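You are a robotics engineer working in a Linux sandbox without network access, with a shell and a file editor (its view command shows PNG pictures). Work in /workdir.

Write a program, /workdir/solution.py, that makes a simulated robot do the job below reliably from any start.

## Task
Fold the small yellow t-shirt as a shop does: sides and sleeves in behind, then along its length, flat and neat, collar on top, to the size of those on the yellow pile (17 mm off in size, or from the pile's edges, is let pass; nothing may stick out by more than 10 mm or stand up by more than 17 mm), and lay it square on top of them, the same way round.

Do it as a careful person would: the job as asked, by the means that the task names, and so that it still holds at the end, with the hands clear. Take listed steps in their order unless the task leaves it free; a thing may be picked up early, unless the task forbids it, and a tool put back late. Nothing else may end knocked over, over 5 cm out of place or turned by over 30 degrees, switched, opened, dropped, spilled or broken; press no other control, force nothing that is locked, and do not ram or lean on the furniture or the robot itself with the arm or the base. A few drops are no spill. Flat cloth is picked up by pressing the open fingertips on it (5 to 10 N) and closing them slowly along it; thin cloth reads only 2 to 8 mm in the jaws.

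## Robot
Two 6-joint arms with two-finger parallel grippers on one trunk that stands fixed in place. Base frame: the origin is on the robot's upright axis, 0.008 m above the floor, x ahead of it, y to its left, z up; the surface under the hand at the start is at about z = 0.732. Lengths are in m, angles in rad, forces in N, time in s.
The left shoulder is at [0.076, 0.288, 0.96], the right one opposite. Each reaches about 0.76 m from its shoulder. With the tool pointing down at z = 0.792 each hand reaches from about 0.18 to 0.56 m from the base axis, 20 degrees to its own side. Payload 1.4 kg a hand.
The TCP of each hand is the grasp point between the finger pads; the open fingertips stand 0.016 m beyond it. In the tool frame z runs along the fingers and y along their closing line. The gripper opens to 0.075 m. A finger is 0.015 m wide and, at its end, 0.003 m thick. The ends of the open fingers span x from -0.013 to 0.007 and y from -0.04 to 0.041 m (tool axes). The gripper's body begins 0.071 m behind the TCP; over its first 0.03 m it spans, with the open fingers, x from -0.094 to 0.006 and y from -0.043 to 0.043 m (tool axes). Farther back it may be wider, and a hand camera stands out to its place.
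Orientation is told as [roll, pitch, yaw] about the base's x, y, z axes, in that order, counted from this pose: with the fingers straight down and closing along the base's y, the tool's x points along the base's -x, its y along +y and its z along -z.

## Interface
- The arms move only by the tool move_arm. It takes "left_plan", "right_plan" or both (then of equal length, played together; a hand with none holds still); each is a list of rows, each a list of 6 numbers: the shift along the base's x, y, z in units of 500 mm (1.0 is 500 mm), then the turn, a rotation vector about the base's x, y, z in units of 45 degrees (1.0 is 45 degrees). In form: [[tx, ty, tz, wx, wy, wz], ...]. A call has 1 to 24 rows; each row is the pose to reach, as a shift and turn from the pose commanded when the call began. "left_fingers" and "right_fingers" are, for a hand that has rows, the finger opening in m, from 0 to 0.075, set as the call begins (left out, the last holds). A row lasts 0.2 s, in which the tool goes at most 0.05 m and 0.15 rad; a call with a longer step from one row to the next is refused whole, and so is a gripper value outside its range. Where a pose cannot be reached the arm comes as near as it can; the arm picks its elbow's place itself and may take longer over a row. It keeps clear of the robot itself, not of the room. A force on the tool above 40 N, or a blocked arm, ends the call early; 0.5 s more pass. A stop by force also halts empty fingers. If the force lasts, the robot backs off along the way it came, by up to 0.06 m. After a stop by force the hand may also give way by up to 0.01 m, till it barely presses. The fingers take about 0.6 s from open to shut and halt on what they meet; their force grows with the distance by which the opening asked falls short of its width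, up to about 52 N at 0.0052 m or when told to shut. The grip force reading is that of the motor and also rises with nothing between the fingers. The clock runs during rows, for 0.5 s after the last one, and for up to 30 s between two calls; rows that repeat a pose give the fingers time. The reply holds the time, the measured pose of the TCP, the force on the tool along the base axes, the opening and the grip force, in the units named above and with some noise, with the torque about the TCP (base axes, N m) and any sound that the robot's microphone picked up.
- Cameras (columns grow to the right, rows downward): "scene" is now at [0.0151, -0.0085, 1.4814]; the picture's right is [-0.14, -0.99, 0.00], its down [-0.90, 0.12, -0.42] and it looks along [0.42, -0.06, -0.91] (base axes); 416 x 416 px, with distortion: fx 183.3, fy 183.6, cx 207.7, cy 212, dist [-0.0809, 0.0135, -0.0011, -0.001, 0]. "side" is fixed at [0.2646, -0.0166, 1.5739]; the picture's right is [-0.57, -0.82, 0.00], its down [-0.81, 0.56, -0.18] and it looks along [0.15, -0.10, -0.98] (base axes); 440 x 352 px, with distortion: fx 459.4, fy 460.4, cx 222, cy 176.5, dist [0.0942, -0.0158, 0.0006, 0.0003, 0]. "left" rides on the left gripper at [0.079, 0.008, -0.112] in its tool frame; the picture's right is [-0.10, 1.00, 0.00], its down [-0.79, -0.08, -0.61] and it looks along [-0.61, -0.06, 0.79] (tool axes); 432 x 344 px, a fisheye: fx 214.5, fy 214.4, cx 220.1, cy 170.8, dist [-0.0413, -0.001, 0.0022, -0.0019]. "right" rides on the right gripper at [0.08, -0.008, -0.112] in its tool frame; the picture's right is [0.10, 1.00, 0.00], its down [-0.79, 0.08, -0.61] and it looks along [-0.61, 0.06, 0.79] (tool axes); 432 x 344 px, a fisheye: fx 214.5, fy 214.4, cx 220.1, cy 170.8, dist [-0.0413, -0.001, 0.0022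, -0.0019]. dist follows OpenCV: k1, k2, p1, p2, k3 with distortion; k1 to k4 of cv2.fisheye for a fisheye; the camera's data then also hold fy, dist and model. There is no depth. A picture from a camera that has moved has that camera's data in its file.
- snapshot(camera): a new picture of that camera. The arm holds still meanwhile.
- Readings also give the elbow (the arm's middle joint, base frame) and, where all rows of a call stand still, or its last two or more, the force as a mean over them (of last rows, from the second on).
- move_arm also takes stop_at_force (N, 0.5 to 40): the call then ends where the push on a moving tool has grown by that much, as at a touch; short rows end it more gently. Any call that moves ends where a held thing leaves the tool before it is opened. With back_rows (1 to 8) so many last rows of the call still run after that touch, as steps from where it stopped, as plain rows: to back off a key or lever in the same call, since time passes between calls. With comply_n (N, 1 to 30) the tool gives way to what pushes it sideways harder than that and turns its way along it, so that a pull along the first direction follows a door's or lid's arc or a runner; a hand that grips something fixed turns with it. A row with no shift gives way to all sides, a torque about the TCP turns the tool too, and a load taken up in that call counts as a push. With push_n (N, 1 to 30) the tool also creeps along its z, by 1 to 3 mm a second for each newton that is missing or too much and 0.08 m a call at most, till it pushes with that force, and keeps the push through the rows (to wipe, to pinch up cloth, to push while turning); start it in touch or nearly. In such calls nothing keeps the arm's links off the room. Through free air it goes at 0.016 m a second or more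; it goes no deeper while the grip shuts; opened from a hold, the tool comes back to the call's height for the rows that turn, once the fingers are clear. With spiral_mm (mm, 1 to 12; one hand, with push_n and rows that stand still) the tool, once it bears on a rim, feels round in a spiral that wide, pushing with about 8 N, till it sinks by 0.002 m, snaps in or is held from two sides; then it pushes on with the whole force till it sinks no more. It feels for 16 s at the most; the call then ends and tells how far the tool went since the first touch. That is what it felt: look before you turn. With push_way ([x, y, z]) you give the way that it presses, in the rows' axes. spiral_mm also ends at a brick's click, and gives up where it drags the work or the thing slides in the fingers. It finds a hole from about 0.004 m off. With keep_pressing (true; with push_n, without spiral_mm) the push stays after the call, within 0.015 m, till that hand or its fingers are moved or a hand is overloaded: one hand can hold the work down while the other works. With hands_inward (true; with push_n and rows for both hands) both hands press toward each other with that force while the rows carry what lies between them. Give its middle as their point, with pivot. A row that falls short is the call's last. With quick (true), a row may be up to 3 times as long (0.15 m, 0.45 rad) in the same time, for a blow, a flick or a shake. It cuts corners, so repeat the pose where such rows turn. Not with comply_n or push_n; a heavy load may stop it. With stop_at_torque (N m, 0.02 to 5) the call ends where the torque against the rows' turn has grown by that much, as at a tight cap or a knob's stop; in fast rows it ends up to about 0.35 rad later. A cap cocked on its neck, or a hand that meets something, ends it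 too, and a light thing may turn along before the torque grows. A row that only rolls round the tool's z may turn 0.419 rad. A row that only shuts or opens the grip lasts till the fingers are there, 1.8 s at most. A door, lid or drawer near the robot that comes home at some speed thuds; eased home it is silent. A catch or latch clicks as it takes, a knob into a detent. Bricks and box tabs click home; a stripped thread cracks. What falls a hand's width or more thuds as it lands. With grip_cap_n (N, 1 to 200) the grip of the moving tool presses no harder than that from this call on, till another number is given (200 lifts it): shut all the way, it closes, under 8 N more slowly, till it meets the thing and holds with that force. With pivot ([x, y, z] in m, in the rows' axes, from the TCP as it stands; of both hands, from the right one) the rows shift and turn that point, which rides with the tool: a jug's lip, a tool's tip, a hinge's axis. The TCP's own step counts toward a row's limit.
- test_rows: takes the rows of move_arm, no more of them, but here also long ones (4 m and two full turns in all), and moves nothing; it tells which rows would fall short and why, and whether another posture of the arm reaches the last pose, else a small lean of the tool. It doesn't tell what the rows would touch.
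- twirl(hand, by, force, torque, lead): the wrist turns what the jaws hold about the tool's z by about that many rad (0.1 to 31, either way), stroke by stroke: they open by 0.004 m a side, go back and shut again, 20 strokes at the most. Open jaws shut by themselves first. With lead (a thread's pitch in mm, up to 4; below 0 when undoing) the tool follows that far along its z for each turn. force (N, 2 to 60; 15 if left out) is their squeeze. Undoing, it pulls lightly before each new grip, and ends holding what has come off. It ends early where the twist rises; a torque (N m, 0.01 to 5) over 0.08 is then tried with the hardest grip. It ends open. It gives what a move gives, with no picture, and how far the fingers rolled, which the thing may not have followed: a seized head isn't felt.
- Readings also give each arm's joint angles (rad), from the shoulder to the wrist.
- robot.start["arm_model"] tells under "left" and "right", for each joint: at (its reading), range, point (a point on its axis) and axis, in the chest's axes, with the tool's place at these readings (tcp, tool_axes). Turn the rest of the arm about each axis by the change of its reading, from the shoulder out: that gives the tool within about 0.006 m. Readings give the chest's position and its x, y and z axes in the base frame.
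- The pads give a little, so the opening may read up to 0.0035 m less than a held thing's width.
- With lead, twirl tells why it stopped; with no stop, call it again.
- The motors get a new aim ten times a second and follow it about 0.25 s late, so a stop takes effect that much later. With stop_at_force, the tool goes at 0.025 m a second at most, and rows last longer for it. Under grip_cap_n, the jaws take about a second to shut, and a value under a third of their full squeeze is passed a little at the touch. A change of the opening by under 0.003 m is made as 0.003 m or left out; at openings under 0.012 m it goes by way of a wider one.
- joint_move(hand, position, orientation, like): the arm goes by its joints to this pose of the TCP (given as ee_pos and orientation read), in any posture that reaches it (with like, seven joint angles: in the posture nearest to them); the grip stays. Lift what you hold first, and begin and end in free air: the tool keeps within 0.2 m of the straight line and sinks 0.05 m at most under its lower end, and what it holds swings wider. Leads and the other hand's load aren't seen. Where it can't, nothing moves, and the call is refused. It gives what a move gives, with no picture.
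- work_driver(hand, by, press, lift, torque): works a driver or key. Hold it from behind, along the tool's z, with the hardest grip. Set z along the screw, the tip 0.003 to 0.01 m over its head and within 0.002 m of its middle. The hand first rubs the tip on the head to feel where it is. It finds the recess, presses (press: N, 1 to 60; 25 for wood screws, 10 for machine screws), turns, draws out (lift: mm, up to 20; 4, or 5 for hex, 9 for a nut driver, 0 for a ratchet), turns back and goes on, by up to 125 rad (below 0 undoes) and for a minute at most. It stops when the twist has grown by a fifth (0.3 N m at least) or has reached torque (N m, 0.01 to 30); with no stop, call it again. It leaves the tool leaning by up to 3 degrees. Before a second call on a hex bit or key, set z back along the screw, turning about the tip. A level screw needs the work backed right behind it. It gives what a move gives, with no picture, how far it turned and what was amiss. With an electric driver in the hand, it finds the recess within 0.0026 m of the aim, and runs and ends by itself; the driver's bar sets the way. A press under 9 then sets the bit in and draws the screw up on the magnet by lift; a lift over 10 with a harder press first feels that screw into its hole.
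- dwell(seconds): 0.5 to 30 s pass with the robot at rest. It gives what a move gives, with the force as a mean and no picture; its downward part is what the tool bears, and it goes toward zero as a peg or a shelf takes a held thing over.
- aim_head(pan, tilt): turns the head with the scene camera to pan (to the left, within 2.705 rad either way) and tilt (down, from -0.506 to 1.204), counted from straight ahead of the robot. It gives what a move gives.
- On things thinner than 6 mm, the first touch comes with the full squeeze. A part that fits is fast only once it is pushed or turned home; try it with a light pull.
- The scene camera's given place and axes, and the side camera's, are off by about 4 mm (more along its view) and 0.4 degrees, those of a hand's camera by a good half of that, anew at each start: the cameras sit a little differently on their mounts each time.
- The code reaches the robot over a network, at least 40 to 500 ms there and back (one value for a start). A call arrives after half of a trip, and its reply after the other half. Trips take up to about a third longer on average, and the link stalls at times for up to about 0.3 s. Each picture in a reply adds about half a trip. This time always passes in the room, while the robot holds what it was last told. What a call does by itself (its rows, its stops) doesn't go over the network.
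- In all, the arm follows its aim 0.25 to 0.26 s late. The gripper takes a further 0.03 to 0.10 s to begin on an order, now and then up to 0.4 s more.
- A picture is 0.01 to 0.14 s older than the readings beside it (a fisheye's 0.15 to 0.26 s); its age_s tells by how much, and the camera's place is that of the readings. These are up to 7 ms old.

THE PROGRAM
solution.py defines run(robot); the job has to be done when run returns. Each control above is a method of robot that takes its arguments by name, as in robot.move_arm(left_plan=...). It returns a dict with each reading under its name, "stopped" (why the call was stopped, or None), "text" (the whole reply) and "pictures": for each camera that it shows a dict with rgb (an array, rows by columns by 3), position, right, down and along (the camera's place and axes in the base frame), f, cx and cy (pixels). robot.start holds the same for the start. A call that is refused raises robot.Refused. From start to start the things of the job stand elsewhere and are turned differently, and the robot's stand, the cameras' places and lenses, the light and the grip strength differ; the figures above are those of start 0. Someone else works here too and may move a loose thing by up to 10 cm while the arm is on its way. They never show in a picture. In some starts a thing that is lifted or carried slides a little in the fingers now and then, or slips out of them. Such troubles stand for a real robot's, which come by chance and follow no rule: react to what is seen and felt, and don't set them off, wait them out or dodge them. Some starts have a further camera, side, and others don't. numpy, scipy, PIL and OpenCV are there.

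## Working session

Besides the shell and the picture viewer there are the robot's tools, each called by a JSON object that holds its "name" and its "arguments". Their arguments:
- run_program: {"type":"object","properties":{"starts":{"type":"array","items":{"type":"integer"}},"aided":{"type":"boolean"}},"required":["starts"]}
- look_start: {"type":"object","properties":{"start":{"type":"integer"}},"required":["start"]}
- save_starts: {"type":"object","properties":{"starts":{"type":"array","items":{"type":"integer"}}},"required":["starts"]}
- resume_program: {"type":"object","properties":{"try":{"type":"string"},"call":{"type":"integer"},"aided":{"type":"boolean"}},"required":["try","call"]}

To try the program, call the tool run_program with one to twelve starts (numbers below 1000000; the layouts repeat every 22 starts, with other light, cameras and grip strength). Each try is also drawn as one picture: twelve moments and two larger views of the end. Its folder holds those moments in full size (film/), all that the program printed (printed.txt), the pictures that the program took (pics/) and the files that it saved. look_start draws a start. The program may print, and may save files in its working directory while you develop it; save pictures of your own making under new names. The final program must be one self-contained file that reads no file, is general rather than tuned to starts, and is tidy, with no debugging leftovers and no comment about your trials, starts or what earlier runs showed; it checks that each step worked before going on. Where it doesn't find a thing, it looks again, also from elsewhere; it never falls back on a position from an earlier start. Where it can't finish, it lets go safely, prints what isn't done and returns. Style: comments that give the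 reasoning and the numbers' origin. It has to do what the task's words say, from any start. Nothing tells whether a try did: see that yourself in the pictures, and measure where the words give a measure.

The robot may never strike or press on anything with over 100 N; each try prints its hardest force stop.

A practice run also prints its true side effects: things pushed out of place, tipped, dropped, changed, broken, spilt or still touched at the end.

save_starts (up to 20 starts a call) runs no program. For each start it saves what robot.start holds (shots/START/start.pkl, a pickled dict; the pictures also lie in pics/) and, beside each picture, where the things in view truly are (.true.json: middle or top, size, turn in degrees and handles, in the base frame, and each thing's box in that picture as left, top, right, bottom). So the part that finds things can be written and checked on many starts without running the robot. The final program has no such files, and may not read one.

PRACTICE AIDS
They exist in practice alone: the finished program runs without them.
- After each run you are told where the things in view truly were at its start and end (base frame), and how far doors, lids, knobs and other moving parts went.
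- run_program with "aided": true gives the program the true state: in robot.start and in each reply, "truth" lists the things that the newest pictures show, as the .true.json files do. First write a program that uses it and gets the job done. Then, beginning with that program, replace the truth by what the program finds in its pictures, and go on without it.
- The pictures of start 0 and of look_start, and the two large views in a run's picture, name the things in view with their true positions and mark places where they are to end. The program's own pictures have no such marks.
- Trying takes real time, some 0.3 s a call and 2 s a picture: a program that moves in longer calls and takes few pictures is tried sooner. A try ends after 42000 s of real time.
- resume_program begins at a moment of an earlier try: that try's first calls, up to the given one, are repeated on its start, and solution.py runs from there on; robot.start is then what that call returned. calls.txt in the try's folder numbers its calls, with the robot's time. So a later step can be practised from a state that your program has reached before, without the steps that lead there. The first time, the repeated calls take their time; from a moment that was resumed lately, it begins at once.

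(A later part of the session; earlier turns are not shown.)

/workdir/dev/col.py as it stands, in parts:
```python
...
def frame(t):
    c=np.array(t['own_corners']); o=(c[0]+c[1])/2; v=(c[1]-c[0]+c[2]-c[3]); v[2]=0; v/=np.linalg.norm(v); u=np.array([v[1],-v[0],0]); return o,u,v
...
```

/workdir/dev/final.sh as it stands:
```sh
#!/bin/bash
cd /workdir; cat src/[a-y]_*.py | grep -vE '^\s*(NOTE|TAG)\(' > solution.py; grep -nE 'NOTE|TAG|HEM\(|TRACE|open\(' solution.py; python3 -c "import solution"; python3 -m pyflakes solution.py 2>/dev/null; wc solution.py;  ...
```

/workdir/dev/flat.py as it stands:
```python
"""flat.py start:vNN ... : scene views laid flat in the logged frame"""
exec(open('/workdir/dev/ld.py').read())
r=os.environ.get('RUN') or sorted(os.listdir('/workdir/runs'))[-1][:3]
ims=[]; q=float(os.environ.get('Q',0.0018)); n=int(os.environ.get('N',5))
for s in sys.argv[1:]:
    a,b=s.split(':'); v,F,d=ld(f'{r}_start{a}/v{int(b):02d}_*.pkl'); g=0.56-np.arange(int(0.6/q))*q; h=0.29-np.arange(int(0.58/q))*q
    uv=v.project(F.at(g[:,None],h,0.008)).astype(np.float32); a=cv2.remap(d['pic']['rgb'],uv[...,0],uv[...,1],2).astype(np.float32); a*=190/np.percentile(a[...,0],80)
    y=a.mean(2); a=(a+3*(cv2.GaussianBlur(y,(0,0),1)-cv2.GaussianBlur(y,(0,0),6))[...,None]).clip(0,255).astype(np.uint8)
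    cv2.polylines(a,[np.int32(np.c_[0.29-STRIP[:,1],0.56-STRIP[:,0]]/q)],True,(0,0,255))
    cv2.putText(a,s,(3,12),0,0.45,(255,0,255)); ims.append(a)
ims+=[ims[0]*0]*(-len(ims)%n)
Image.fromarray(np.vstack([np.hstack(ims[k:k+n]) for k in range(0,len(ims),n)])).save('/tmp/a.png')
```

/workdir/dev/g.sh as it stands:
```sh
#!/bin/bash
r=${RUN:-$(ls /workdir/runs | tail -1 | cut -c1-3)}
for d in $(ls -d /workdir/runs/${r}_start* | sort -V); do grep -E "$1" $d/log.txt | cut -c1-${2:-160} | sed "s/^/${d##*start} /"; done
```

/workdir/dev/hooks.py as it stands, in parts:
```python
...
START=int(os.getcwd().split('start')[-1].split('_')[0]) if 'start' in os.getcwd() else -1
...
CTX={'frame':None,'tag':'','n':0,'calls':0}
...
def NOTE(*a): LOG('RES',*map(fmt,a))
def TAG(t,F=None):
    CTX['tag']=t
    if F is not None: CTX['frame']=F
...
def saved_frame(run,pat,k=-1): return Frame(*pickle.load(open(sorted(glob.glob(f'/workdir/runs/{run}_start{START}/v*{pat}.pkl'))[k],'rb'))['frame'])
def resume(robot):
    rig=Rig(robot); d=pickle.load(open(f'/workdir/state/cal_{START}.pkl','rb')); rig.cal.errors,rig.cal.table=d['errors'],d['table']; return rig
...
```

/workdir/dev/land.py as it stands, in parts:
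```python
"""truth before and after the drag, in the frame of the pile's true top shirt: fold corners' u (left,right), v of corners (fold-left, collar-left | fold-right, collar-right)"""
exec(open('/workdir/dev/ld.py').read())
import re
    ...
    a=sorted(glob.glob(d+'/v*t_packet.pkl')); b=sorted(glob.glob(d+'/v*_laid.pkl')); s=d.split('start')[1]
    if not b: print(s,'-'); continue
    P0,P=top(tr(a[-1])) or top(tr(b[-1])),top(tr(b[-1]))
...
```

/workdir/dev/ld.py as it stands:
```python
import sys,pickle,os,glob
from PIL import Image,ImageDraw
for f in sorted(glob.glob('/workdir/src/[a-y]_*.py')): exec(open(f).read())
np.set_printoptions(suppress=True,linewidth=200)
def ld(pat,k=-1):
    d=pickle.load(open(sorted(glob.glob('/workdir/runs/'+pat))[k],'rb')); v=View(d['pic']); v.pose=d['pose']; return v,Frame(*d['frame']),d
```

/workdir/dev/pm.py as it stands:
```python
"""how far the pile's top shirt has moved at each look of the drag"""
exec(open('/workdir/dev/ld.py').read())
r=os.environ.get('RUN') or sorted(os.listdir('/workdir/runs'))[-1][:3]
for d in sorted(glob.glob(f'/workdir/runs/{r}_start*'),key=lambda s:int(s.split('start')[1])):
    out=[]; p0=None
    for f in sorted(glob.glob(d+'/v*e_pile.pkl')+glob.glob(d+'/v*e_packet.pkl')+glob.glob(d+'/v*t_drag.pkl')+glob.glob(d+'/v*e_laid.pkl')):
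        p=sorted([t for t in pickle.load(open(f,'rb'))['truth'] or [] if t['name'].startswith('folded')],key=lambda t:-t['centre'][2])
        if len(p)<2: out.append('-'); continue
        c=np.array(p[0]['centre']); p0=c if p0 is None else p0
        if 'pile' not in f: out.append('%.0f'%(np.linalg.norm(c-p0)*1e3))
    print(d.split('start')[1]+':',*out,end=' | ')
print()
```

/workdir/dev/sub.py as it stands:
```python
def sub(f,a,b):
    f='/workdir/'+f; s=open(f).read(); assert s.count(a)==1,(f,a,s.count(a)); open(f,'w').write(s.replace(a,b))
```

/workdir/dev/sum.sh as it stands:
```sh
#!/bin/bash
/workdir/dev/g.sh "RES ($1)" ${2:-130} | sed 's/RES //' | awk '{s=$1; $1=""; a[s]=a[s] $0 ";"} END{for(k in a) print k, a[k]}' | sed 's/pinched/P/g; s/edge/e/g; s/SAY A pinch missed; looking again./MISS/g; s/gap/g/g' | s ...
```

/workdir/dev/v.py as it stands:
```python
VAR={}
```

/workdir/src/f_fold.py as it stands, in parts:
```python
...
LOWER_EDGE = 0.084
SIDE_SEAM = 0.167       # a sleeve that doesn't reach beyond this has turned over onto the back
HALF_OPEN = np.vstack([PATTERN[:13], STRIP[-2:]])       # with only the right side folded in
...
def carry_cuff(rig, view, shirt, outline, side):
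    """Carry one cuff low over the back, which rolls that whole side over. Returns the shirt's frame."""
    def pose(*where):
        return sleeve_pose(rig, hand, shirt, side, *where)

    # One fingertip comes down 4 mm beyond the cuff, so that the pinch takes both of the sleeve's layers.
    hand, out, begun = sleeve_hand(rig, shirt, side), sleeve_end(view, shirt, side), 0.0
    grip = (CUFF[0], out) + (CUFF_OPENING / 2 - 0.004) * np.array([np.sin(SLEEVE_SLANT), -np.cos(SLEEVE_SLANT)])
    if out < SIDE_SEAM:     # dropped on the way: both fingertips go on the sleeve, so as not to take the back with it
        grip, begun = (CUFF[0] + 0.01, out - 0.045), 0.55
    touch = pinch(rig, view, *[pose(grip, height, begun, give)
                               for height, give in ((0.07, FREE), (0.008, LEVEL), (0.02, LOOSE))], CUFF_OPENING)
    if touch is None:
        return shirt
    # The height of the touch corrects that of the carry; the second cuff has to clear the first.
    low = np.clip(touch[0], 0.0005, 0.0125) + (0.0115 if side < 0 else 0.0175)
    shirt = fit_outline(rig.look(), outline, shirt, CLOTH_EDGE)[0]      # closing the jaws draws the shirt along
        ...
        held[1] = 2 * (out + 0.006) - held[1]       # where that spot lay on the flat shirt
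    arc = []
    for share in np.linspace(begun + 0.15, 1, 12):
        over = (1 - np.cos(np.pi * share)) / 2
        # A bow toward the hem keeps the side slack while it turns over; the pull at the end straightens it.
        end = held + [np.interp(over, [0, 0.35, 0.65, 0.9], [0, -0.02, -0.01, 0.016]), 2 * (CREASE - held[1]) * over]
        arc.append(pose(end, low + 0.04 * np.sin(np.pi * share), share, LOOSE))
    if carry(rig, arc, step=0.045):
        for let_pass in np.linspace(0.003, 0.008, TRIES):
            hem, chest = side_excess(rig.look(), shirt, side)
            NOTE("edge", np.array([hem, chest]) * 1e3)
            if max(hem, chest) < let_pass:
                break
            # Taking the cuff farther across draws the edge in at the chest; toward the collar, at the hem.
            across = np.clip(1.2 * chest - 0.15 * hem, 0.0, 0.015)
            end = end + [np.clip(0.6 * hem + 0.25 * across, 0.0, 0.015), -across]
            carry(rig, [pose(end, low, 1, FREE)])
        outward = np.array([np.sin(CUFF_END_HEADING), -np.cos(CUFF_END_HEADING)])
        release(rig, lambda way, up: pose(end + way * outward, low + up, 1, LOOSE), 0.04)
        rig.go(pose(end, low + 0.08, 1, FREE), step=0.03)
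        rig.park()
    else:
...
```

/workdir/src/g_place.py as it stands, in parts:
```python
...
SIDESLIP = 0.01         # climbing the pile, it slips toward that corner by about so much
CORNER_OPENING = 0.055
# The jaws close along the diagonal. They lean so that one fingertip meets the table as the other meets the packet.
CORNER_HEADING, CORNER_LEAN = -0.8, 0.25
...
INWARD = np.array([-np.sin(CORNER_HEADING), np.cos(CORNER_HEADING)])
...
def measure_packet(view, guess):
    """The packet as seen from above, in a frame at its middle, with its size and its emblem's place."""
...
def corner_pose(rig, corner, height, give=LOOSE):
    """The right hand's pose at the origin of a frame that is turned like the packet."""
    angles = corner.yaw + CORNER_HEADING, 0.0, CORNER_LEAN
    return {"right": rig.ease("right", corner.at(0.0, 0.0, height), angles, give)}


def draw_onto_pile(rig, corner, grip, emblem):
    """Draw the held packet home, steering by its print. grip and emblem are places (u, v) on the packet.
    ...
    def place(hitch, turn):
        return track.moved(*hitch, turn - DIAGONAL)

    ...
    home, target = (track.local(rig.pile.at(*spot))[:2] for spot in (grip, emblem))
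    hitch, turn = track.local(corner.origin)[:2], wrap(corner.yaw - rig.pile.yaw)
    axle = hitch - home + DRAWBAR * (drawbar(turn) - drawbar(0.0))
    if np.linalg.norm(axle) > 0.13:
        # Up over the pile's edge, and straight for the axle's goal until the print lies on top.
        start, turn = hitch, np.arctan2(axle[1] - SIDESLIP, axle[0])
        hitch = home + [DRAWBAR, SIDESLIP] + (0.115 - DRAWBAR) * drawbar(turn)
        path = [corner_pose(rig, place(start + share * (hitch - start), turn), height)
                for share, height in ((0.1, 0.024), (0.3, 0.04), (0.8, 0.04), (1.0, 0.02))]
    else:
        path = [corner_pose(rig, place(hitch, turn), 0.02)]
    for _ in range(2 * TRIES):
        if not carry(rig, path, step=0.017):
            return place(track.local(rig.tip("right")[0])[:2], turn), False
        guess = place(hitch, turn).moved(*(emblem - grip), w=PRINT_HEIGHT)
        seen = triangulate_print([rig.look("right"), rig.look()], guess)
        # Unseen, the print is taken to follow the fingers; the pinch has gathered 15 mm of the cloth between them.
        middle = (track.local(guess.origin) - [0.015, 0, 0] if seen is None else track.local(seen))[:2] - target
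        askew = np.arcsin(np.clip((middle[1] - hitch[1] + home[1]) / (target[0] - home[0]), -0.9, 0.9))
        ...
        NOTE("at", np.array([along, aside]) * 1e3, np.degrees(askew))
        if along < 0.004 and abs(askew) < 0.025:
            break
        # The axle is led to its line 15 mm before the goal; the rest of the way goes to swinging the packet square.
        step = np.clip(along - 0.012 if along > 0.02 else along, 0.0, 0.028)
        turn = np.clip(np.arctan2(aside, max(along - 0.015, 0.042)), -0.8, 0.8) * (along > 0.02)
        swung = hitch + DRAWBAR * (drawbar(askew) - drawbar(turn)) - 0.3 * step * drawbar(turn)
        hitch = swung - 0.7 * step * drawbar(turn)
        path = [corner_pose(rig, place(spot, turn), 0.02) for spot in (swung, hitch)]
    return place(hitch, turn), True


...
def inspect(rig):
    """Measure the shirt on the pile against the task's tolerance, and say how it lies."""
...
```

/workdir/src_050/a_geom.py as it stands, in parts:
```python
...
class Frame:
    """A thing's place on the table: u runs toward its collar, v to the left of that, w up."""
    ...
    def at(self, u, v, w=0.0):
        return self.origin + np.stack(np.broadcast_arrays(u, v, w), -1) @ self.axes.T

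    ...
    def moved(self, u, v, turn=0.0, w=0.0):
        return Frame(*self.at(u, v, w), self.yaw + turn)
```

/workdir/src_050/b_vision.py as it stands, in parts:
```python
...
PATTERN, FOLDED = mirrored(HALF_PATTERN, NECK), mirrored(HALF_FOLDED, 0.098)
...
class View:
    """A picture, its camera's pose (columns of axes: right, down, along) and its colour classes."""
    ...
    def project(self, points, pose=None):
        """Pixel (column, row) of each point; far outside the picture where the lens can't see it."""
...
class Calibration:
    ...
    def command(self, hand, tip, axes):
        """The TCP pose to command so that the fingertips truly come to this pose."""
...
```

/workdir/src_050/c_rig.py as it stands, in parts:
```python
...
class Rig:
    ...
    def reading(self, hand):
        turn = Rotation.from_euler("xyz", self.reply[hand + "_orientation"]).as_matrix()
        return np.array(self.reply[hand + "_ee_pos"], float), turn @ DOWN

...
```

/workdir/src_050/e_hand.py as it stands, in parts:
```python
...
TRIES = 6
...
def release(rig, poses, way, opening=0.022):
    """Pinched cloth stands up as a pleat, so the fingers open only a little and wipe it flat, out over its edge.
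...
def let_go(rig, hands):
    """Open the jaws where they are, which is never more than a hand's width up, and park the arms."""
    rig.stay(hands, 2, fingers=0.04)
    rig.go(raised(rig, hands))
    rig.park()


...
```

```bash
cd /workdir; dev/sum.sh 'FAIL|SAY|INJ|pinched|edge|check|at ' 200 | sed 's/those of the pile 181 x 218 mm; its es are//; s/SAY Carrying the cloth failed: injected;//; s/SAY Not done[^;]*//' | cut -c1-800; python3 dev/pm.py; python3 dev/land.py; L=""; for s in 27 24 25 33 9; do L="$L $s:$(ls runs/052_start$s | grep 'side.pkl' | tail -1 | cut -c2-3)"; done;  for s in 29 31 22 34 5; do L="$L $s:$(ls runs/052_start$s | grep 'side2.pkl' | tail -1 | cut -c2-3)"; done; python3 dev/flat.py $L
```

```text
5  P -1 r 3.2 245 [327 217]; e [-4 0]; check 88 [0 0]; P 1 l 3.2 245 [327 219]; INJECT side2 0 1 12;  check 245 [83 84]; P 1 l 2.5 245 [329 215]; e [0 -1]; check 90 [0 0]; at [105 44] 18.0; at [84 14] 20.8; at [56 0] 9.7; at [25 -1] 0.2; at [13 -1] -1.3; at [1 1] 0.5; SAY The shirt measures 186 x 220 mm,  within 7 mm of theirs.; SAY Done.;
9  P -1 r 3.2 245 [332 212]; INJECT side 0 8 12;  check 106 [33 23]; P -1 r 2.1 106 [319 56]; e [10 -5]; e [8 -5]; e [9 -5]; e [9 -5]; e [13 -4]; e [18 -2]; check 88 [36 13]; P -1 r 3.2 88 [272 53]; e [36 13]; e [48 9]; e [59 9]; e [71 14]; e [89 18]; e [104 24]; check 78 [63 38]; P -1 r 3.5 78 [204 39]; e [24 -1]; e [30 -2]; e [39 3]; e [56 2]; e [72 7]; e [95 12]; check 70 [116 16]; FAIL <run_path>.Trouble: a sleeve is out of reach | run:1517 fold_side:1104 carry_cuff:1037 sleeve_hand:1028 first_plan:676 first_plan:673 check:1023; ;
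22  P -1 r 3.2 245 [325 220]; e [1 -1]; check 86 [1 -1]; P 1 l 3.2 245 [323 219]; INJECT side2 0 6 12;  check 134 [86 76]; P 1 l 6.4 134 [317 76]; e [99 16]; e [102 18]; e [101 25]; e [79 36]; e [70 42]; e [39 43]; FAIL <run_path>.Trouble: the left hand can't reach [ 0.68 -0.06 0.75] | run:1517 fold_side:1104 carry_cuff:1069 release:871 first_plan:676 first_plan:673 <lambda>:871 <lambda>:1069 pose:1034 slee; ;
24  P -1 r 3.2 245 [321 221]; INJECT side 0 7 12;  check 116 [91 42]; P -1 r 2.2 116 [319 64]; e [7 -9]; e [-1 -7]; check 74 [0 -4]; P 1 l 2.9 245 [323 222]; e [1 -1]; check 86 [2 -1]; at [99 33] 15.0; at [75 13] 18.7; at [49 -1] 9.7; at [16 -1] -2.0; at [-1 -1] 0.0; SAY The shirt measures 178 x 217 mm,  within 6 mm of theirs.; SAY Done.;
25  P -1 r 2.9 245 [324 220]; INJECT side 0 5 12;  check 150 [83 82]; P -1 r 4.5 150 [317 84]; e [69 -6]; e [80 -8]; e [77 -1]; e [86 -2]; e [77 -2]; e [67 3]; FAIL <run_path>.Trouble: the right hand can't reach [0.68 0.01 0.75] | run:1517 fold_side:1104 carry_cuff:1067 pose:1034 sleeve_pose:1014 ease:624; ;
27  P -1 r 3.0 245 [327 219]; INJECT side 0 4 12;  check 170 [83 82]; P -1 r 3.3 170 [322 152]; e [89 48]; e [51 32]; e [17 20]; e [-17 2]; check 92 [-14 6]; P 1 l 3.0 245 [327 221]; e [0 0]; check 90 [1 0]; at [105 58] 22.0; at [85 34] 29.9; at [64 10] 22.4; at [32 -1] 10.0; at [9 -1] -1.6; at [1 1] 0.8; SAY The shirt measures 187 x 219 mm,  within 10 mm of theirs.; SAY Done.;
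29  P -1 l 2.7 245 [322 220]; e [2 3]; check 90 [2 4]; P 1 l 3.0 245 [322 217]; INJECT side2 0 4 12;  check 196 [83 83]; P 1 l 2.3 198 [317 181]; e [62 27]; e [32 16]; e [2 1]; check 92 [3 4]; at [106 54] 20.4; at [82 41] 31; at [61 23] 31; at [39 0] 24.1; at [6 -10] -2.2; at [1 -7] 0.8; SAY The shirt measures 188 x 221 mm,  within 12 mm of theirs.; SAY Done.;
31  P -1 r 3.0 245 [328 217]; e [1 0]; check 88 [2 0]; P 1 l 3.0 245 [327 217]; INJECT side2 0 7 12;  check 120 [87 43]; P 1 l 3.3 120 [317 65]; e [27 19]; e [-2 5]; e [-4 2]; check 94 [-3 3]; at [104 32] 14.5; at [82 9] 16.0; at [55 -4] 5.6; at [26 3] -4.5; at [12 5] 4.2; at [0 3] -0.4; SAY The shirt measures 186 x 218 mm,  within 5 mm of theirs.; SAY Done.;
33  P -1 r 3.1 245 [325 220]; INJECT side 0 2 12;  check 245 [82 83]; P -1 r 3.4 245 [331 216]; e [-3 0]; check 88 [-1 0]; P 1 l 2.9 245 [322 219]; e [-2 -1]; check 90 [0 0]; at [102 40] 16.8; at [84 10] 19.1; at [54 -6] 5.0; at [24 0] -7.7; at [11 2] 0.7; at [0 0] -0.7; SAY The shirt measures 178 x 220 mm,  within 5 mm of theirs.; SAY Done.;
34  P -1 r 3.1 245 [325 219]; e [6 3]; e [1 -2]; check 88 [1 -2]; P 1 r 3.0 245 [321 215]; INJECT side2 0 8 12;  check 112 [36 26]; P 1 r 3.1 112 [320 57]; e [35 -6]; e [43 -5]; e [53 -2]; e [62 2]; e [70 7]; e [79 13]; check 88 [88 19]; P 1 r 2.3 88 [321 42]; e [96 25]; e [53 31]; e [11 36]; e [-41 46]; e [-68 53]; e [-149 76]; check 70 [-150 61]; P 1 r 3.1 70 [322 24]; e [-135 76]; e [-124 70]; e [-107 56]; e [-96 43]; e [-81 32]; e [-73 21]; check 88 [-73 -2]; at [103 39] 16.0; at [81 14] 19.9; at [54 -1] 9.9; at [24 0] -0.8; at [13 0] -0.4; at [0 2] 0.3; SAY The shirt measures 187 x 223 mm,  within 9 mm of theirs.; SAY Done.;
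5: 0 0 0 0 0 0 0 0 0 | 9: 0 | 22: 0 | 24: 0 0 0 0 0 0 0 0 | 25: 0 | 27: 0 0 6 6 6 6 6 6 6 | 29: - - 0 0 0 0 6 6 6 - | 31: 0 0 6 12 12 12 12 12 12 | 33: 0 0 0 0 0 0 0 0 0 | 34: 0 0 0 0 0 0 0 0 0 | 
   5 fold u -108 -107 ( 0.3°) L  78  93 R  -86  -96 neck 107  -8 hem  72  68 top 35 gap 7.3 pile [0 0] 0Traceback (most recent call last):
  File "/workdir/dev/land.py", line 17, in <module>
    P0,P=top(tr(a[-1])) or top(tr(b[-1])),top(tr(b[-1]))
                ~^^^^
IndexError: list index out of range
```

View /tmp/a.png

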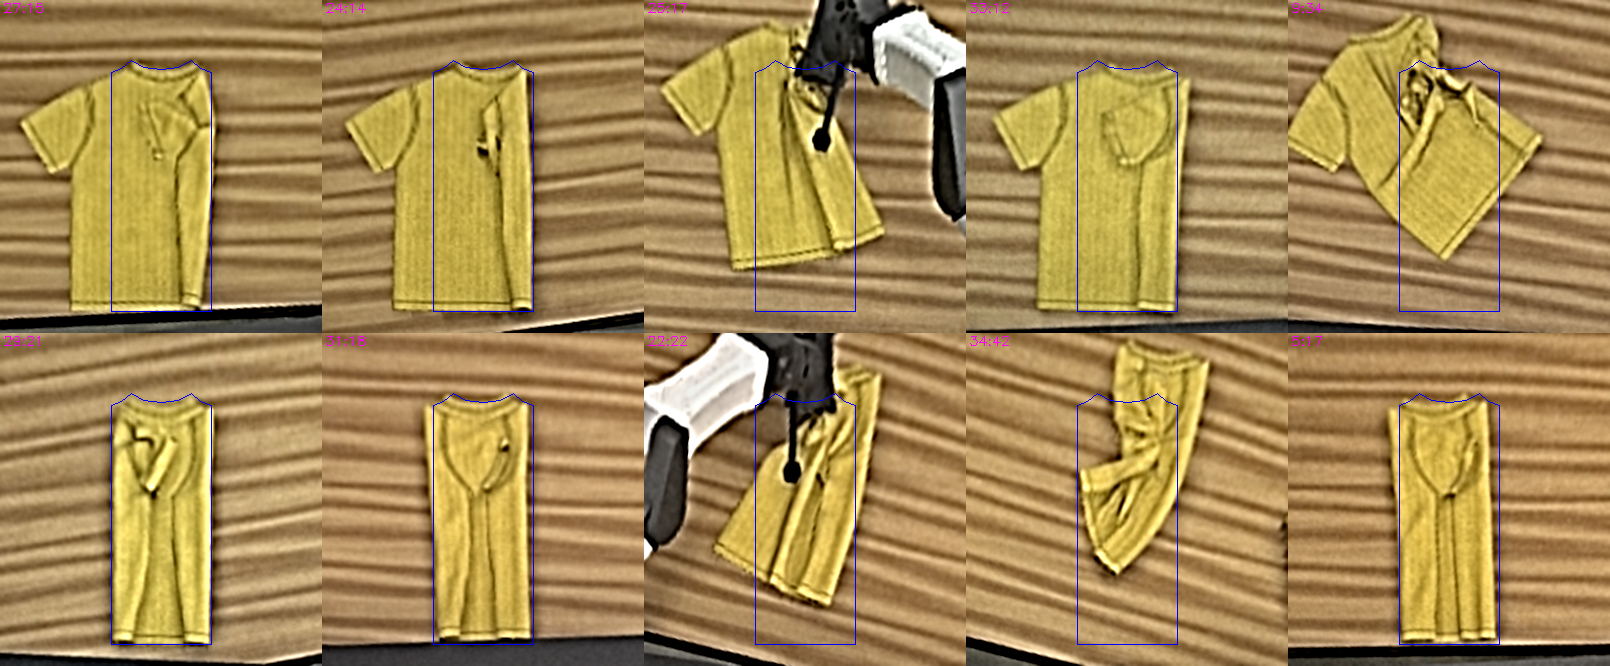

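```bash
cd /workdir && python3 - <<'EOF'
exec(open('dev/sub.py').read())
f='src/f_fold.py'
sub(f,'''SIDE_SEAM = 0.167       # a sleeve that doesn't reach beyond this has turned over onto the back''','''TURNED_OVER = 0.127     # where the cloth ends inside this, a dropped sleeve has turned over onto the back''')
s=open(f).read().replace('SIDE_SEAM:     #','TURNED_OVER:   #').replace('SIDE_SEAM:    #','TURNED_OVER:  #'); open(f,'w').write(s)
sub(f,'''        for let_pass in np.linspace(0.003, 0.008, TRIES):
''','''        before = np.inf
        for _ in range(TRIES):
''')
sub(f,'''            if max(hem, chest) < let_pass:
                break
''','''            if not 0.003 < max(hem, chest) < before - 0.002:    # a pull that gains nothing drags the whole shirt
                break
            before = max(hem, chest)
''')
sub('dev/land.py',"if not b: print","if not b or not a: print")
EOF
grep -n SIDE_SEAM src/*.py; python3 dev/land.py; for s in 052_start31 052_start27 050_start24 052_start5 050_start31 050_start27; do echo $s; grep -E 'RES (goal|packet)' runs/$s/log.txt | tail -3 | head -2; grep -E '^(packet|drag) ' runs/$s/log.txt | grep -B2 -m1 ^drag | cut -c1-170; done
python3 - <<'EOF'
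exec(open('/workdir/dev/ld.py').read())
rows=[]
for s in '052_start31 052_start27 050_start24 052_start5 050_start31'.split():
    fs=[sorted(glob.glob(f'/workdir/runs/{s}/v*t_packet.pkl'))[-1]]+sorted(glob.glob(f'/workdir/runs/{s}/v*_drag.pkl'))[:2]
    P=ld(fs[-1].split('runs/')[1])[1].moved(0.22,0); row=[]; N=330
    for f in fs:
        v,F,d=ld(f.split('runs/')[1]); far='packet' in f; q=(0.5 if far else 0.4)/N; g=0.26-np.arange(N)*q+0.15*far
        uv=v.project(P.at(g[:,None],g,-0.025 if far else 0.01)).astype(np.float32); a=cv2.remap(d['pic']['rgb'],uv[...,0],uv[...,1],2).astype(np.float32); a*=190/np.percentile(a[...,0],80)
        y=a.mean(2); a=(a+3*(cv2.GaussianBlur(y,(0,0),1)-cv2.GaussianBlur(y,(0,0),6))[...,None]).clip(0,255).astype(np.uint8)
        cv2.polylines(a,[np.int32((g[0]-FOLDED[:,::-1])/q)],True,(0,0,255)); cv2.putText(a,s,(3,10),0,0.4,(255,0,255)); row.append(a)
    rows.append(np.vstack(row))
Image.fromarray(np.hstack(rows)).save('/tmp/a.png')
EOF
```

```text
   5 fold u -108 -107 ( 0.3°) L  78  93 R  -86  -96 neck 107  -8 hem  72  68 top 35 gap 7.3 pile [0 0] 0
9 -
22 -
  24 fold u -101 -103 (-0.7°) L  83  87 R  -77  -80 neck 112  -4 hem  84  68 top 36 gap 6.5 pile [0 0] 0
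25 -
  27 fold u -106 -100 ( 2.0°) L  88  90 R  -83  -87 neck 113  -0 hem  69  65 top 37 gap 7.0 pile [-4 -5] -1
  29 fold u -103  -98 ( 1.5°) L  83  90 R  -98  -86 neck 115  -3 hem  77  70 top 31 gap 6.8 pile [0 0] 0
  31 fold u -111  -96 ( 5.0°) L  92 113 R  -79  -76 neck 111  26 hem  76  61 top 30 gap 5.6 pile [ -7 -10] -5
  33 fold u -107 -112 (-1.8°) L  89  91 R  -72  -88 neck 106  -1 hem  69  62 top 32 gap 7.4 pile [0 0] 0
  34 fold u -110 -104 ( 2.0°) L  86  91 R  -87  -84 neck 108  -1 hem  68  76 top 33 gap 6.5 pile [0 0] 0
052_start31
RES goal 22.9 [7 1] 4.2 46
RES packet 223 [175 195] [3 5] 0.9 em [-4 4]
packet   t=175.9 rt=1131 r tip=[134.2 -65.3   5.3] lag=[  2.8   2.7 -10.8] [ 1.3 -0.2  0.2] F=[-2.9, 0.8, 8.1] gap=5.9 gf=60.1 m=0.50 
packet   t=177.0 rt=1153 r tip=[131.3 -66.5  30.4] lag=[0.5 0.9 0.4] [0.4 0.2 0.2] F=[1.0, -0.4, -2.3] gap=5.9 gf=60.2 m=0.49 
drag     t=180.6 rt=1215 r tip=[237.3  -9.   22.3] lag=[ 2.5 -1.1  2.3] [ 0.1 -0.5  0.4] F=[2.1, -0.5, 0.6] gap=5.6 gf=60.4 m=0.72 
052_start27
RES goal 22.9 [5 -5] 4.8 41
RES packet 223 [177 177] [4 6] -0.9 em [-4 -3]
packet   t=202.3 rt=1280 r tip=[130.7 -60.5   5.8] lag=[ -1.4   2.7 -10.2] [ 1.3  0.4 -0.2] F=[1.6, 0.1, 7.8] gap=7.0 gf=21.6 m=0.36 
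packet   t=203.5 rt=1294 r tip=[130.8 -62.   30.2] lag=[-0.7  1.9  0.2] [ 0.6 -0.1 -0.1] F=[1.8, 0.0, -1.3] gap=7.0 gf=21.0 m=0.34 
drag     t=207.1 rt=1337 r tip=[234.2  -6.1  22.2] lag=[0.1 2.3 2.2] [ 0.6 -0.4 -0. ] F=[4.6, -1.7, -0.2] gap=7.0 gf=21.5 m=0.17 
050_start24
RES goal 25.2 [4 -3] 3.2 41
RES packet 233 [175 193] [10 3] -1.4 em [-1 1]
packet   t=264.2 rt=1374 r tip=[130.5 -62.5   6. ] lag=[ -0.5   1.6 -10.1] [ 1.1 -0.2 -0.3] F=[-3.7, 0.3, 7.4] gap=6.8 gf=27.5 m=0.42 
packet   t=265.4 rt=1396 r tip=[127.8 -63.9  31.4] lag=[-2.6 -0.4  1.4] [ 0.4  0.  -0.2] F=[9.0, -1.4, -2.4] gap=6.8 gf=27.1 m=0.41 
drag     t=268.9 rt=1459 r tip=[237.8 -16.7  20.5] lag=[-0.8 -0.2  0.5] [ 0.3 -0.   0.1] F=[1.0, 0.4, 1.3] gap=6.8 gf=27.0 m=0.64 
052_start5
RES goal 22.9 [5 0] 5.6 44
RES packet 221 [173 190] [-1 5] -2.1 em [-2 2]
packet   t=226.3 rt=1336 r tip=[128.  -54.8   4.8] lag=[ -1.3   7.1 -11.2] [ 1.6  0.2 -0.4] F=[-2.4, 0.5, 7.3] gap=7.3 gf=28.9 m=0.46 
packet   t=227.8 rt=1354 r tip=[125.6 -57.4  30.8] lag=[-1.3  3.9  0.8] [ 0.4  0.1 -0.3] F=[-2.3, 0.0, -1.1] gap=7.3 gf=27.4 m=0.43 
drag     t=231.8 rt=1409 r tip=[237.4  -4.1  21. ] lag=[0.7 3.3 0.9] [ 0.5 -0.2 -0.1] F=[9.2, -5.2, -1.3] gap=7.3 gf=27.8 m=0.16 
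050_start31
RES goal 25.2 [3 2] 3.8 44
RES packet 220 [184 197] [1 1] -0.7 em [-3 0]
packet   t=203.6 rt=1010 r tip=[129.7 -68.2   6.3] lag=[ 0.   3.9 -9.9] [ 1.6 -0.2 -0.1] F=[3.2, -0.7, 8.2] gap=6.6 gf=24.0 m=0.61 
packet   t=204.8 rt=1032 r tip=[127.6 -71.1  31.5] lag=[-0.9  0.7  1.4] [ 0.5 -0.  -0.2] F=[3.6, -0.4, -1.6] gap=6.6 gf=24.0 m=0.58 
drag     t=208.4 rt=1106 r tip=[247.9 -21.9  20.9] lag=[-0.4  0.6  0.9] [ 0.  -0.4 -0.2] F=[-2.4, 2.4, 0.6] gap=6.6 gf=24.0 m=0.66 
050_start27
RES goal 25.2 [10 -1] 5.7 48
RES packet 219 [177 193] [0 6] -2.6 em [-7 -1]
packet   t=219.4 rt=1016 r tip=[127.3 -58.6   6.3] lag=[-0.9  2.7 -9.7] [ 0.9  0.2 -0.2] F=[-2.2, 0.2, 6.9] gap=5.9 gf=58.2 m=0.41 
packet   t=220.6 rt=1039 r tip=[127.6 -60.2  30.1] lag=[0.3 1.9 0.1] [ 0.6 -0.  -0.2] F=[-0.3, 1.5, -1.4] gap=5.9 gf=57.9 m=0.38 
drag     t=224.2 rt=1116 r tip=[250.4 -17.2  23. ] lag=[1.5 2.4 3. ] [ 0.1 -0.1 -0. ] F=[5.9, -3.2, -0.5] gap=5.9 gf=58.2 m=0.09 
```

View /tmp/a.png

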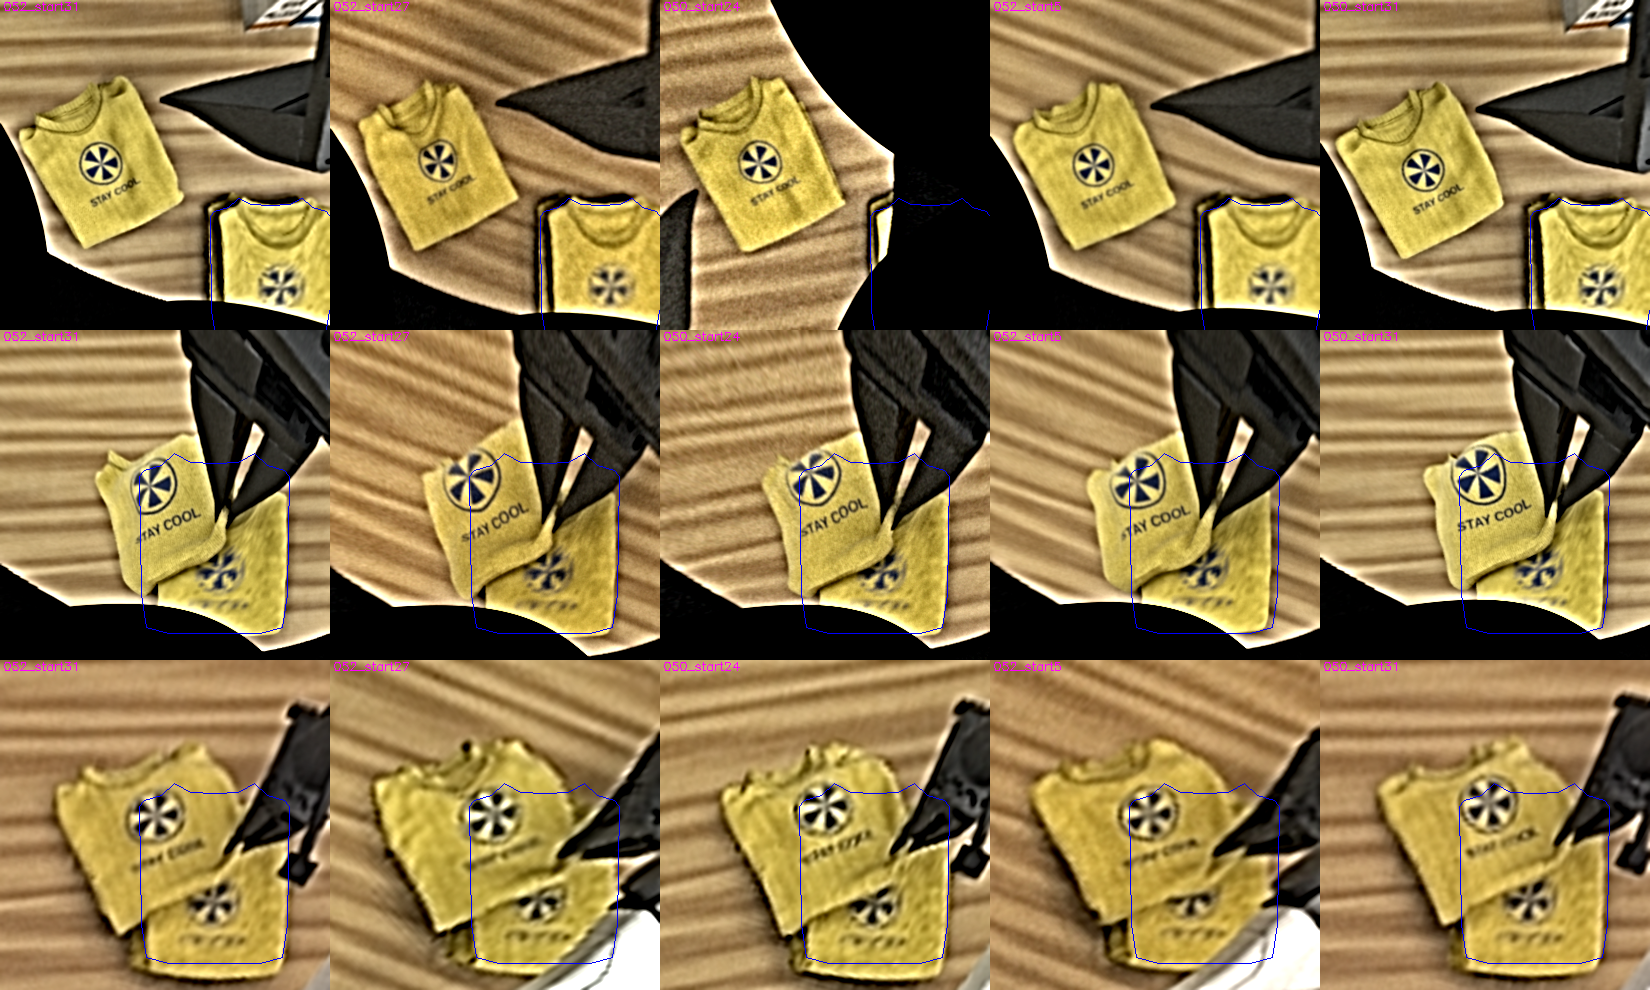

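```bash
cd /workdir && python3 - <<'EOF'
exec(open('dev/sub.py').read())
g='src/g_place.py'
sub(g,"for share, height in ((0.1, 0.024), (0.3, 0.04), (0.8, 0.04), (1.0, 0.02))]","for share, height in CLIMB]")
sub(g,"path = [corner_pose(rig, place(spot, turn), 0.02) for spot in (swung, hitch)]","path = [corner_pose(rig, place(spot, turn), 0.02 + RISE * max(along - step, 0.0)) for spot in (swung, hitch)]")
sub(g,"CORNER_OPENING = 0.055\n","CLIMB, RISE = ((0.1, 0.024), (0.3, 0.044), (0.8, 0.055), (1.0, 0.05)), 0.3\nCORNER_OPENING = 0.055\n")
EOF
cat > dev/rdrag.py <<'EOF'
FROM={31:'052',27:'052',24:'050',5:'047',14:'044'}
def run(robot):
    rig=resume(robot); r=FROM[START]; rig.pile=P=saved_frame(r,'t_laid').moved(0.22,0); CTX['rig']=rig
    d=pickle.load(open(sorted(glob.glob(f'/workdir/runs/{r}_start{START}/v*t_packet.pkl'))[-1],'rb')); v=View(d['pic']); v.pose=d['pose']; v.warmth[:]=1
    os.system(f'cp $(ls /workdir/runs/{r}_start{START}/v*t_packet.pkl | tail -1) v00_right_packet.pkl; cp $(ls /workdir/runs/{r}_start{START}/v*e_packet.pkl | head -1) v00_scene_packet.pkl')
    packet=measure_packet(v,Frame(*d['frame']).moved(0.22,0))
    grip = (-0.97 * np.array([packet.length, packet.widths[0]]) / 2 + INWARD * (CORNER_OPENING / 2 * np.cos(CORNER_LEAN) - 0.006)); corner=packet.frame.moved(*grip)
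    p,a=rig.cal.command('right',*corner_pose(rig,corner,0.03)['right']); rig.asked['right']=(np.r_[p[:2],rig.reading('right')[0][2]],a)
    TAG("drag", rig.pile.moved(-0.22, 0))
    corner, arrived = draw_onto_pile(rig, corner, grip, packet.emblem)
    release(rig, lambda way, up: corner_pose(rig, corner.moved(*(-way * INWARD)), 0.02 + up), 0.03, 0.03); let_go(rig,['right'])
    try: inspect(rig)
    except Trouble as e: NOTE('FAIL',e)
EOF
dev/mk.sh dev/rdrag.py; grep -E ' (177\.0|176\.9|177\.1)' runs/052_start31/calls.txt | cut -c1-150; grep -E ' 265\.[345]' runs/050_start24/calls.txt | cut -c1-150; head -3 runs/052_start31/calls.txt | cut -c1-200; t=$(grep -E '^(packet|drag) ' runs/047_start5/log.txt | grep -B1 -m1 ^drag | head -1 | cut -c1-30); echo $t
```

```text
105 177.0 s move_arm
157 265.4 s move_arm
1 3.4 s move_arm
2 4.7 s aim_head
3 6.1 s aim_head
packet t=193.8 rt=1042 r tip
```

{"name": "resume_program", "arguments": {"try": "052_start31", "call": 105, "aided": true}}

```text
start 31: the program ran to its end; ended at 201 s after 26 calls; force stops 0; side effects: none; picture: runs/053_start31/film.png
truly, at the start (base frame, m): small yellow t-shirt middle [0.408, 0.053, 0.744], its own corners (two of the hem, then the upper outer ends) [[0.171, -0.105, 0.743], [0.183, 0.227, 0.743], [0.532, 0.301, 0.744], [0.513, -0.204, 0.744]], the middle of its top edge [0.611, 0.045, 0.743], 100% lying open; folded yellow t-shirt middle [0.388, -0.402, 0.772], turned -98.0 degrees; folded yellow t-shirt middle [0.398, -0.404, 0.751], turned -101.0 degrees
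truly, at the end (base frame, m): small yellow t-shirt middle [0.383, -0.401, 0.795], its own corners (two of the hem, then the upper outer ends) [[0.47, -0.381, 0.789], [0.436, -0.47, 0.788], [0.42, -0.382, 0.789], [0.429, -0.448, 0.804]], the middle of its top edge [0.496, -0.412, 0.784], 29% lying open; folded yellow t-shirt middle [0.388, -0.402, 0.772], turned -98.0 degrees; folded yellow t-shirt middle [0.398, -0.404, 0.751], turned -101.0 degrees
```

{"name": "resume_program", "arguments": {"try": "050_start24", "call": 157, "aided": true}}

```text
start 24: the program ran to its end; ended at 291 s after 26 calls; force stops 0; side effects: none; picture: runs/054_start24/film.png
truly, at the start (base frame, m): small yellow t-shirt middle [0.496, 0.045, 0.743], its own corners (two of the hem, then the upper outer ends) [[0.252, -0.105, 0.743], [0.276, 0.227, 0.743], [0.628, 0.288, 0.744], [0.592, -0.215, 0.744]], the middle of its top edge [0.698, 0.03, 0.743], 100% lying open; folded yellow t-shirt middle [0.414, -0.427, 0.772], turned -99.0 degrees; folded yellow t-shirt middle [0.424, -0.427, 0.751], turned -101.0 degrees
truly, at the end (base frame, m): small yellow t-shirt middle [0.407, -0.429, 0.795], its own corners (two of the hem, then the upper outer ends) [[0.484, -0.424, 0.791], [0.459, -0.492, 0.788], [0.417, -0.421, 0.787], [0.451, -0.467, 0.795]], the middle of its top edge [0.526, -0.451, 0.784], 29% lying open; folded yellow t-shirt middle [0.414, -0.427, 0.772], turned -99.0 degrees; folded yellow t-shirt middle [0.424, -0.427, 0.751], turned -101.0 degrees
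```

```bash
cd /workdir; for r in 053 054; do export RUN=$r; dev/sum.sh 'FAIL|SAY|at |packet|tri' 200 | cut -c1-600; python3 dev/pm.py; python3 dev/land.py 1; done
```

```text
31  packet 223 [175 195] [3 5] 0.9 em [-4 4]; tri 2 3.9 1.3; at [100 31] 14.4; tri 2 1.3 3.4; at [77 15] 18.2; tri 2 1.0 -2.1; at [51 2] 11.8; tri 2 1.5 -3.6; at [24 0] 3.2; tri 2 1.0 -3.6; at [12 -1] 0.0; tri 2 1.2 -3.1; at [0 0] 0.2; packet 218 [178 197] [2 -2] 1.2 em [-5 1]; SAY The shirt measures 187 x 218 mm, those of the pile 181 x 218 mm; its es are within 8 mm of theirs.;
31: 0 0 0 0 0 0 0 | 
  31 fold u   30  112 (28.3°) L 285 384 R  133  232 neck 258 315 hem 218 242 top 37
  31 fold u -106 -101 ( 1.7°) L  87  94 R  -85  -97 neck 108   5 hem  78  57 top 34 gap 5.6 pile [0 0] 0
24  packet 233 [175 193] [10 3] -1.4 em [-1 1]; tri 2 1.8 5.9; at [94 51] 19.3; tri 2 1.2 5.8; at [76 34] 31; tri 2 1.7 2.5; at [54 9] 26.0; tri 2 2.1 2.1; at [27 -6] 10.5; tri 2 1.5 1.9; at [7 -8] -8.4; tri 2 1.7 1.3; at [2 -3] 1.1; packet 223 [176 192] [3 -5] -1.5 em [1 -2]; SAY The shirt measures 184 x 223 mm, those of the pile 181 x 218 mm; its es are within 9 mm of theirs.;
24: 0 0 0 0 0 0 0 | 
  24 fold u   20  100 (27.5°) L 287 382 R  133  239 neck 256 316 hem 206 233 top 39
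  24 fold u -106 -106 (-0.1°) L  87  87 R  -84  -96 neck 114  -6 hem  69  55 top 34 gap 6.8 pile [0 0] 0
```

```bash
cd /workdir && python3 - <<'EOF'
exec(open('dev/sub.py').read())
g='src/g_place.py'
sub(g,"for share, height in CLIMB]","for share, height in ((0.1, 0.024), (0.3, 0.044), (0.8, 0.055), (1.0, DRAW_HEIGHT + 0.1 * DRAW_SLOPE))]")
sub(g,"path = [corner_pose(rig, place(spot, turn), 0.02 + RISE * max(along - step, 0.0)) for spot in (swung, hitch)]","""height = DRAW_HEIGHT + DRAW_SLOPE * max(along - step, 0.0)
        path = [corner_pose(rig, place(spot, turn), height) for spot in (swung, hitch)]""")
sub(g,"CLIMB, RISE = ((0.1, 0.024), (0.3, 0.044), (0.8, 0.055), (1.0, 0.05)), 0.3\n","""# Cloth pulled round the pile's edge grips it like a rope on a capstan. So the fingers start high, and come down
# by this slope to the packet's own thickness over the pile.
DRAW_SLOPE, DRAW_HEIGHT = 0.3, 0.02
""")
sub(g,"path = [corner_pose(rig, place(hitch, turn), 0.02)]","path = [corner_pose(rig, place(hitch, turn), DRAW_HEIGHT)]")
sub(g,"""                release(rig, lambda way, up: corner_pose(rig, corner.moved(*(-way * INWARD)), 0.02 + up), 0.03, 0.03)""","""                release(rig, lambda way, up: corner_pose(rig, corner.moved(*(-way * INWARD)), DRAW_HEIGHT + up),
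                        way=0.03, opening=0.03)""")
EOF
dev/final.sh; dev/mk.sh dev/v.py; cp -r src src_055
```

```text
 1509 10218 77394 solution.py
```

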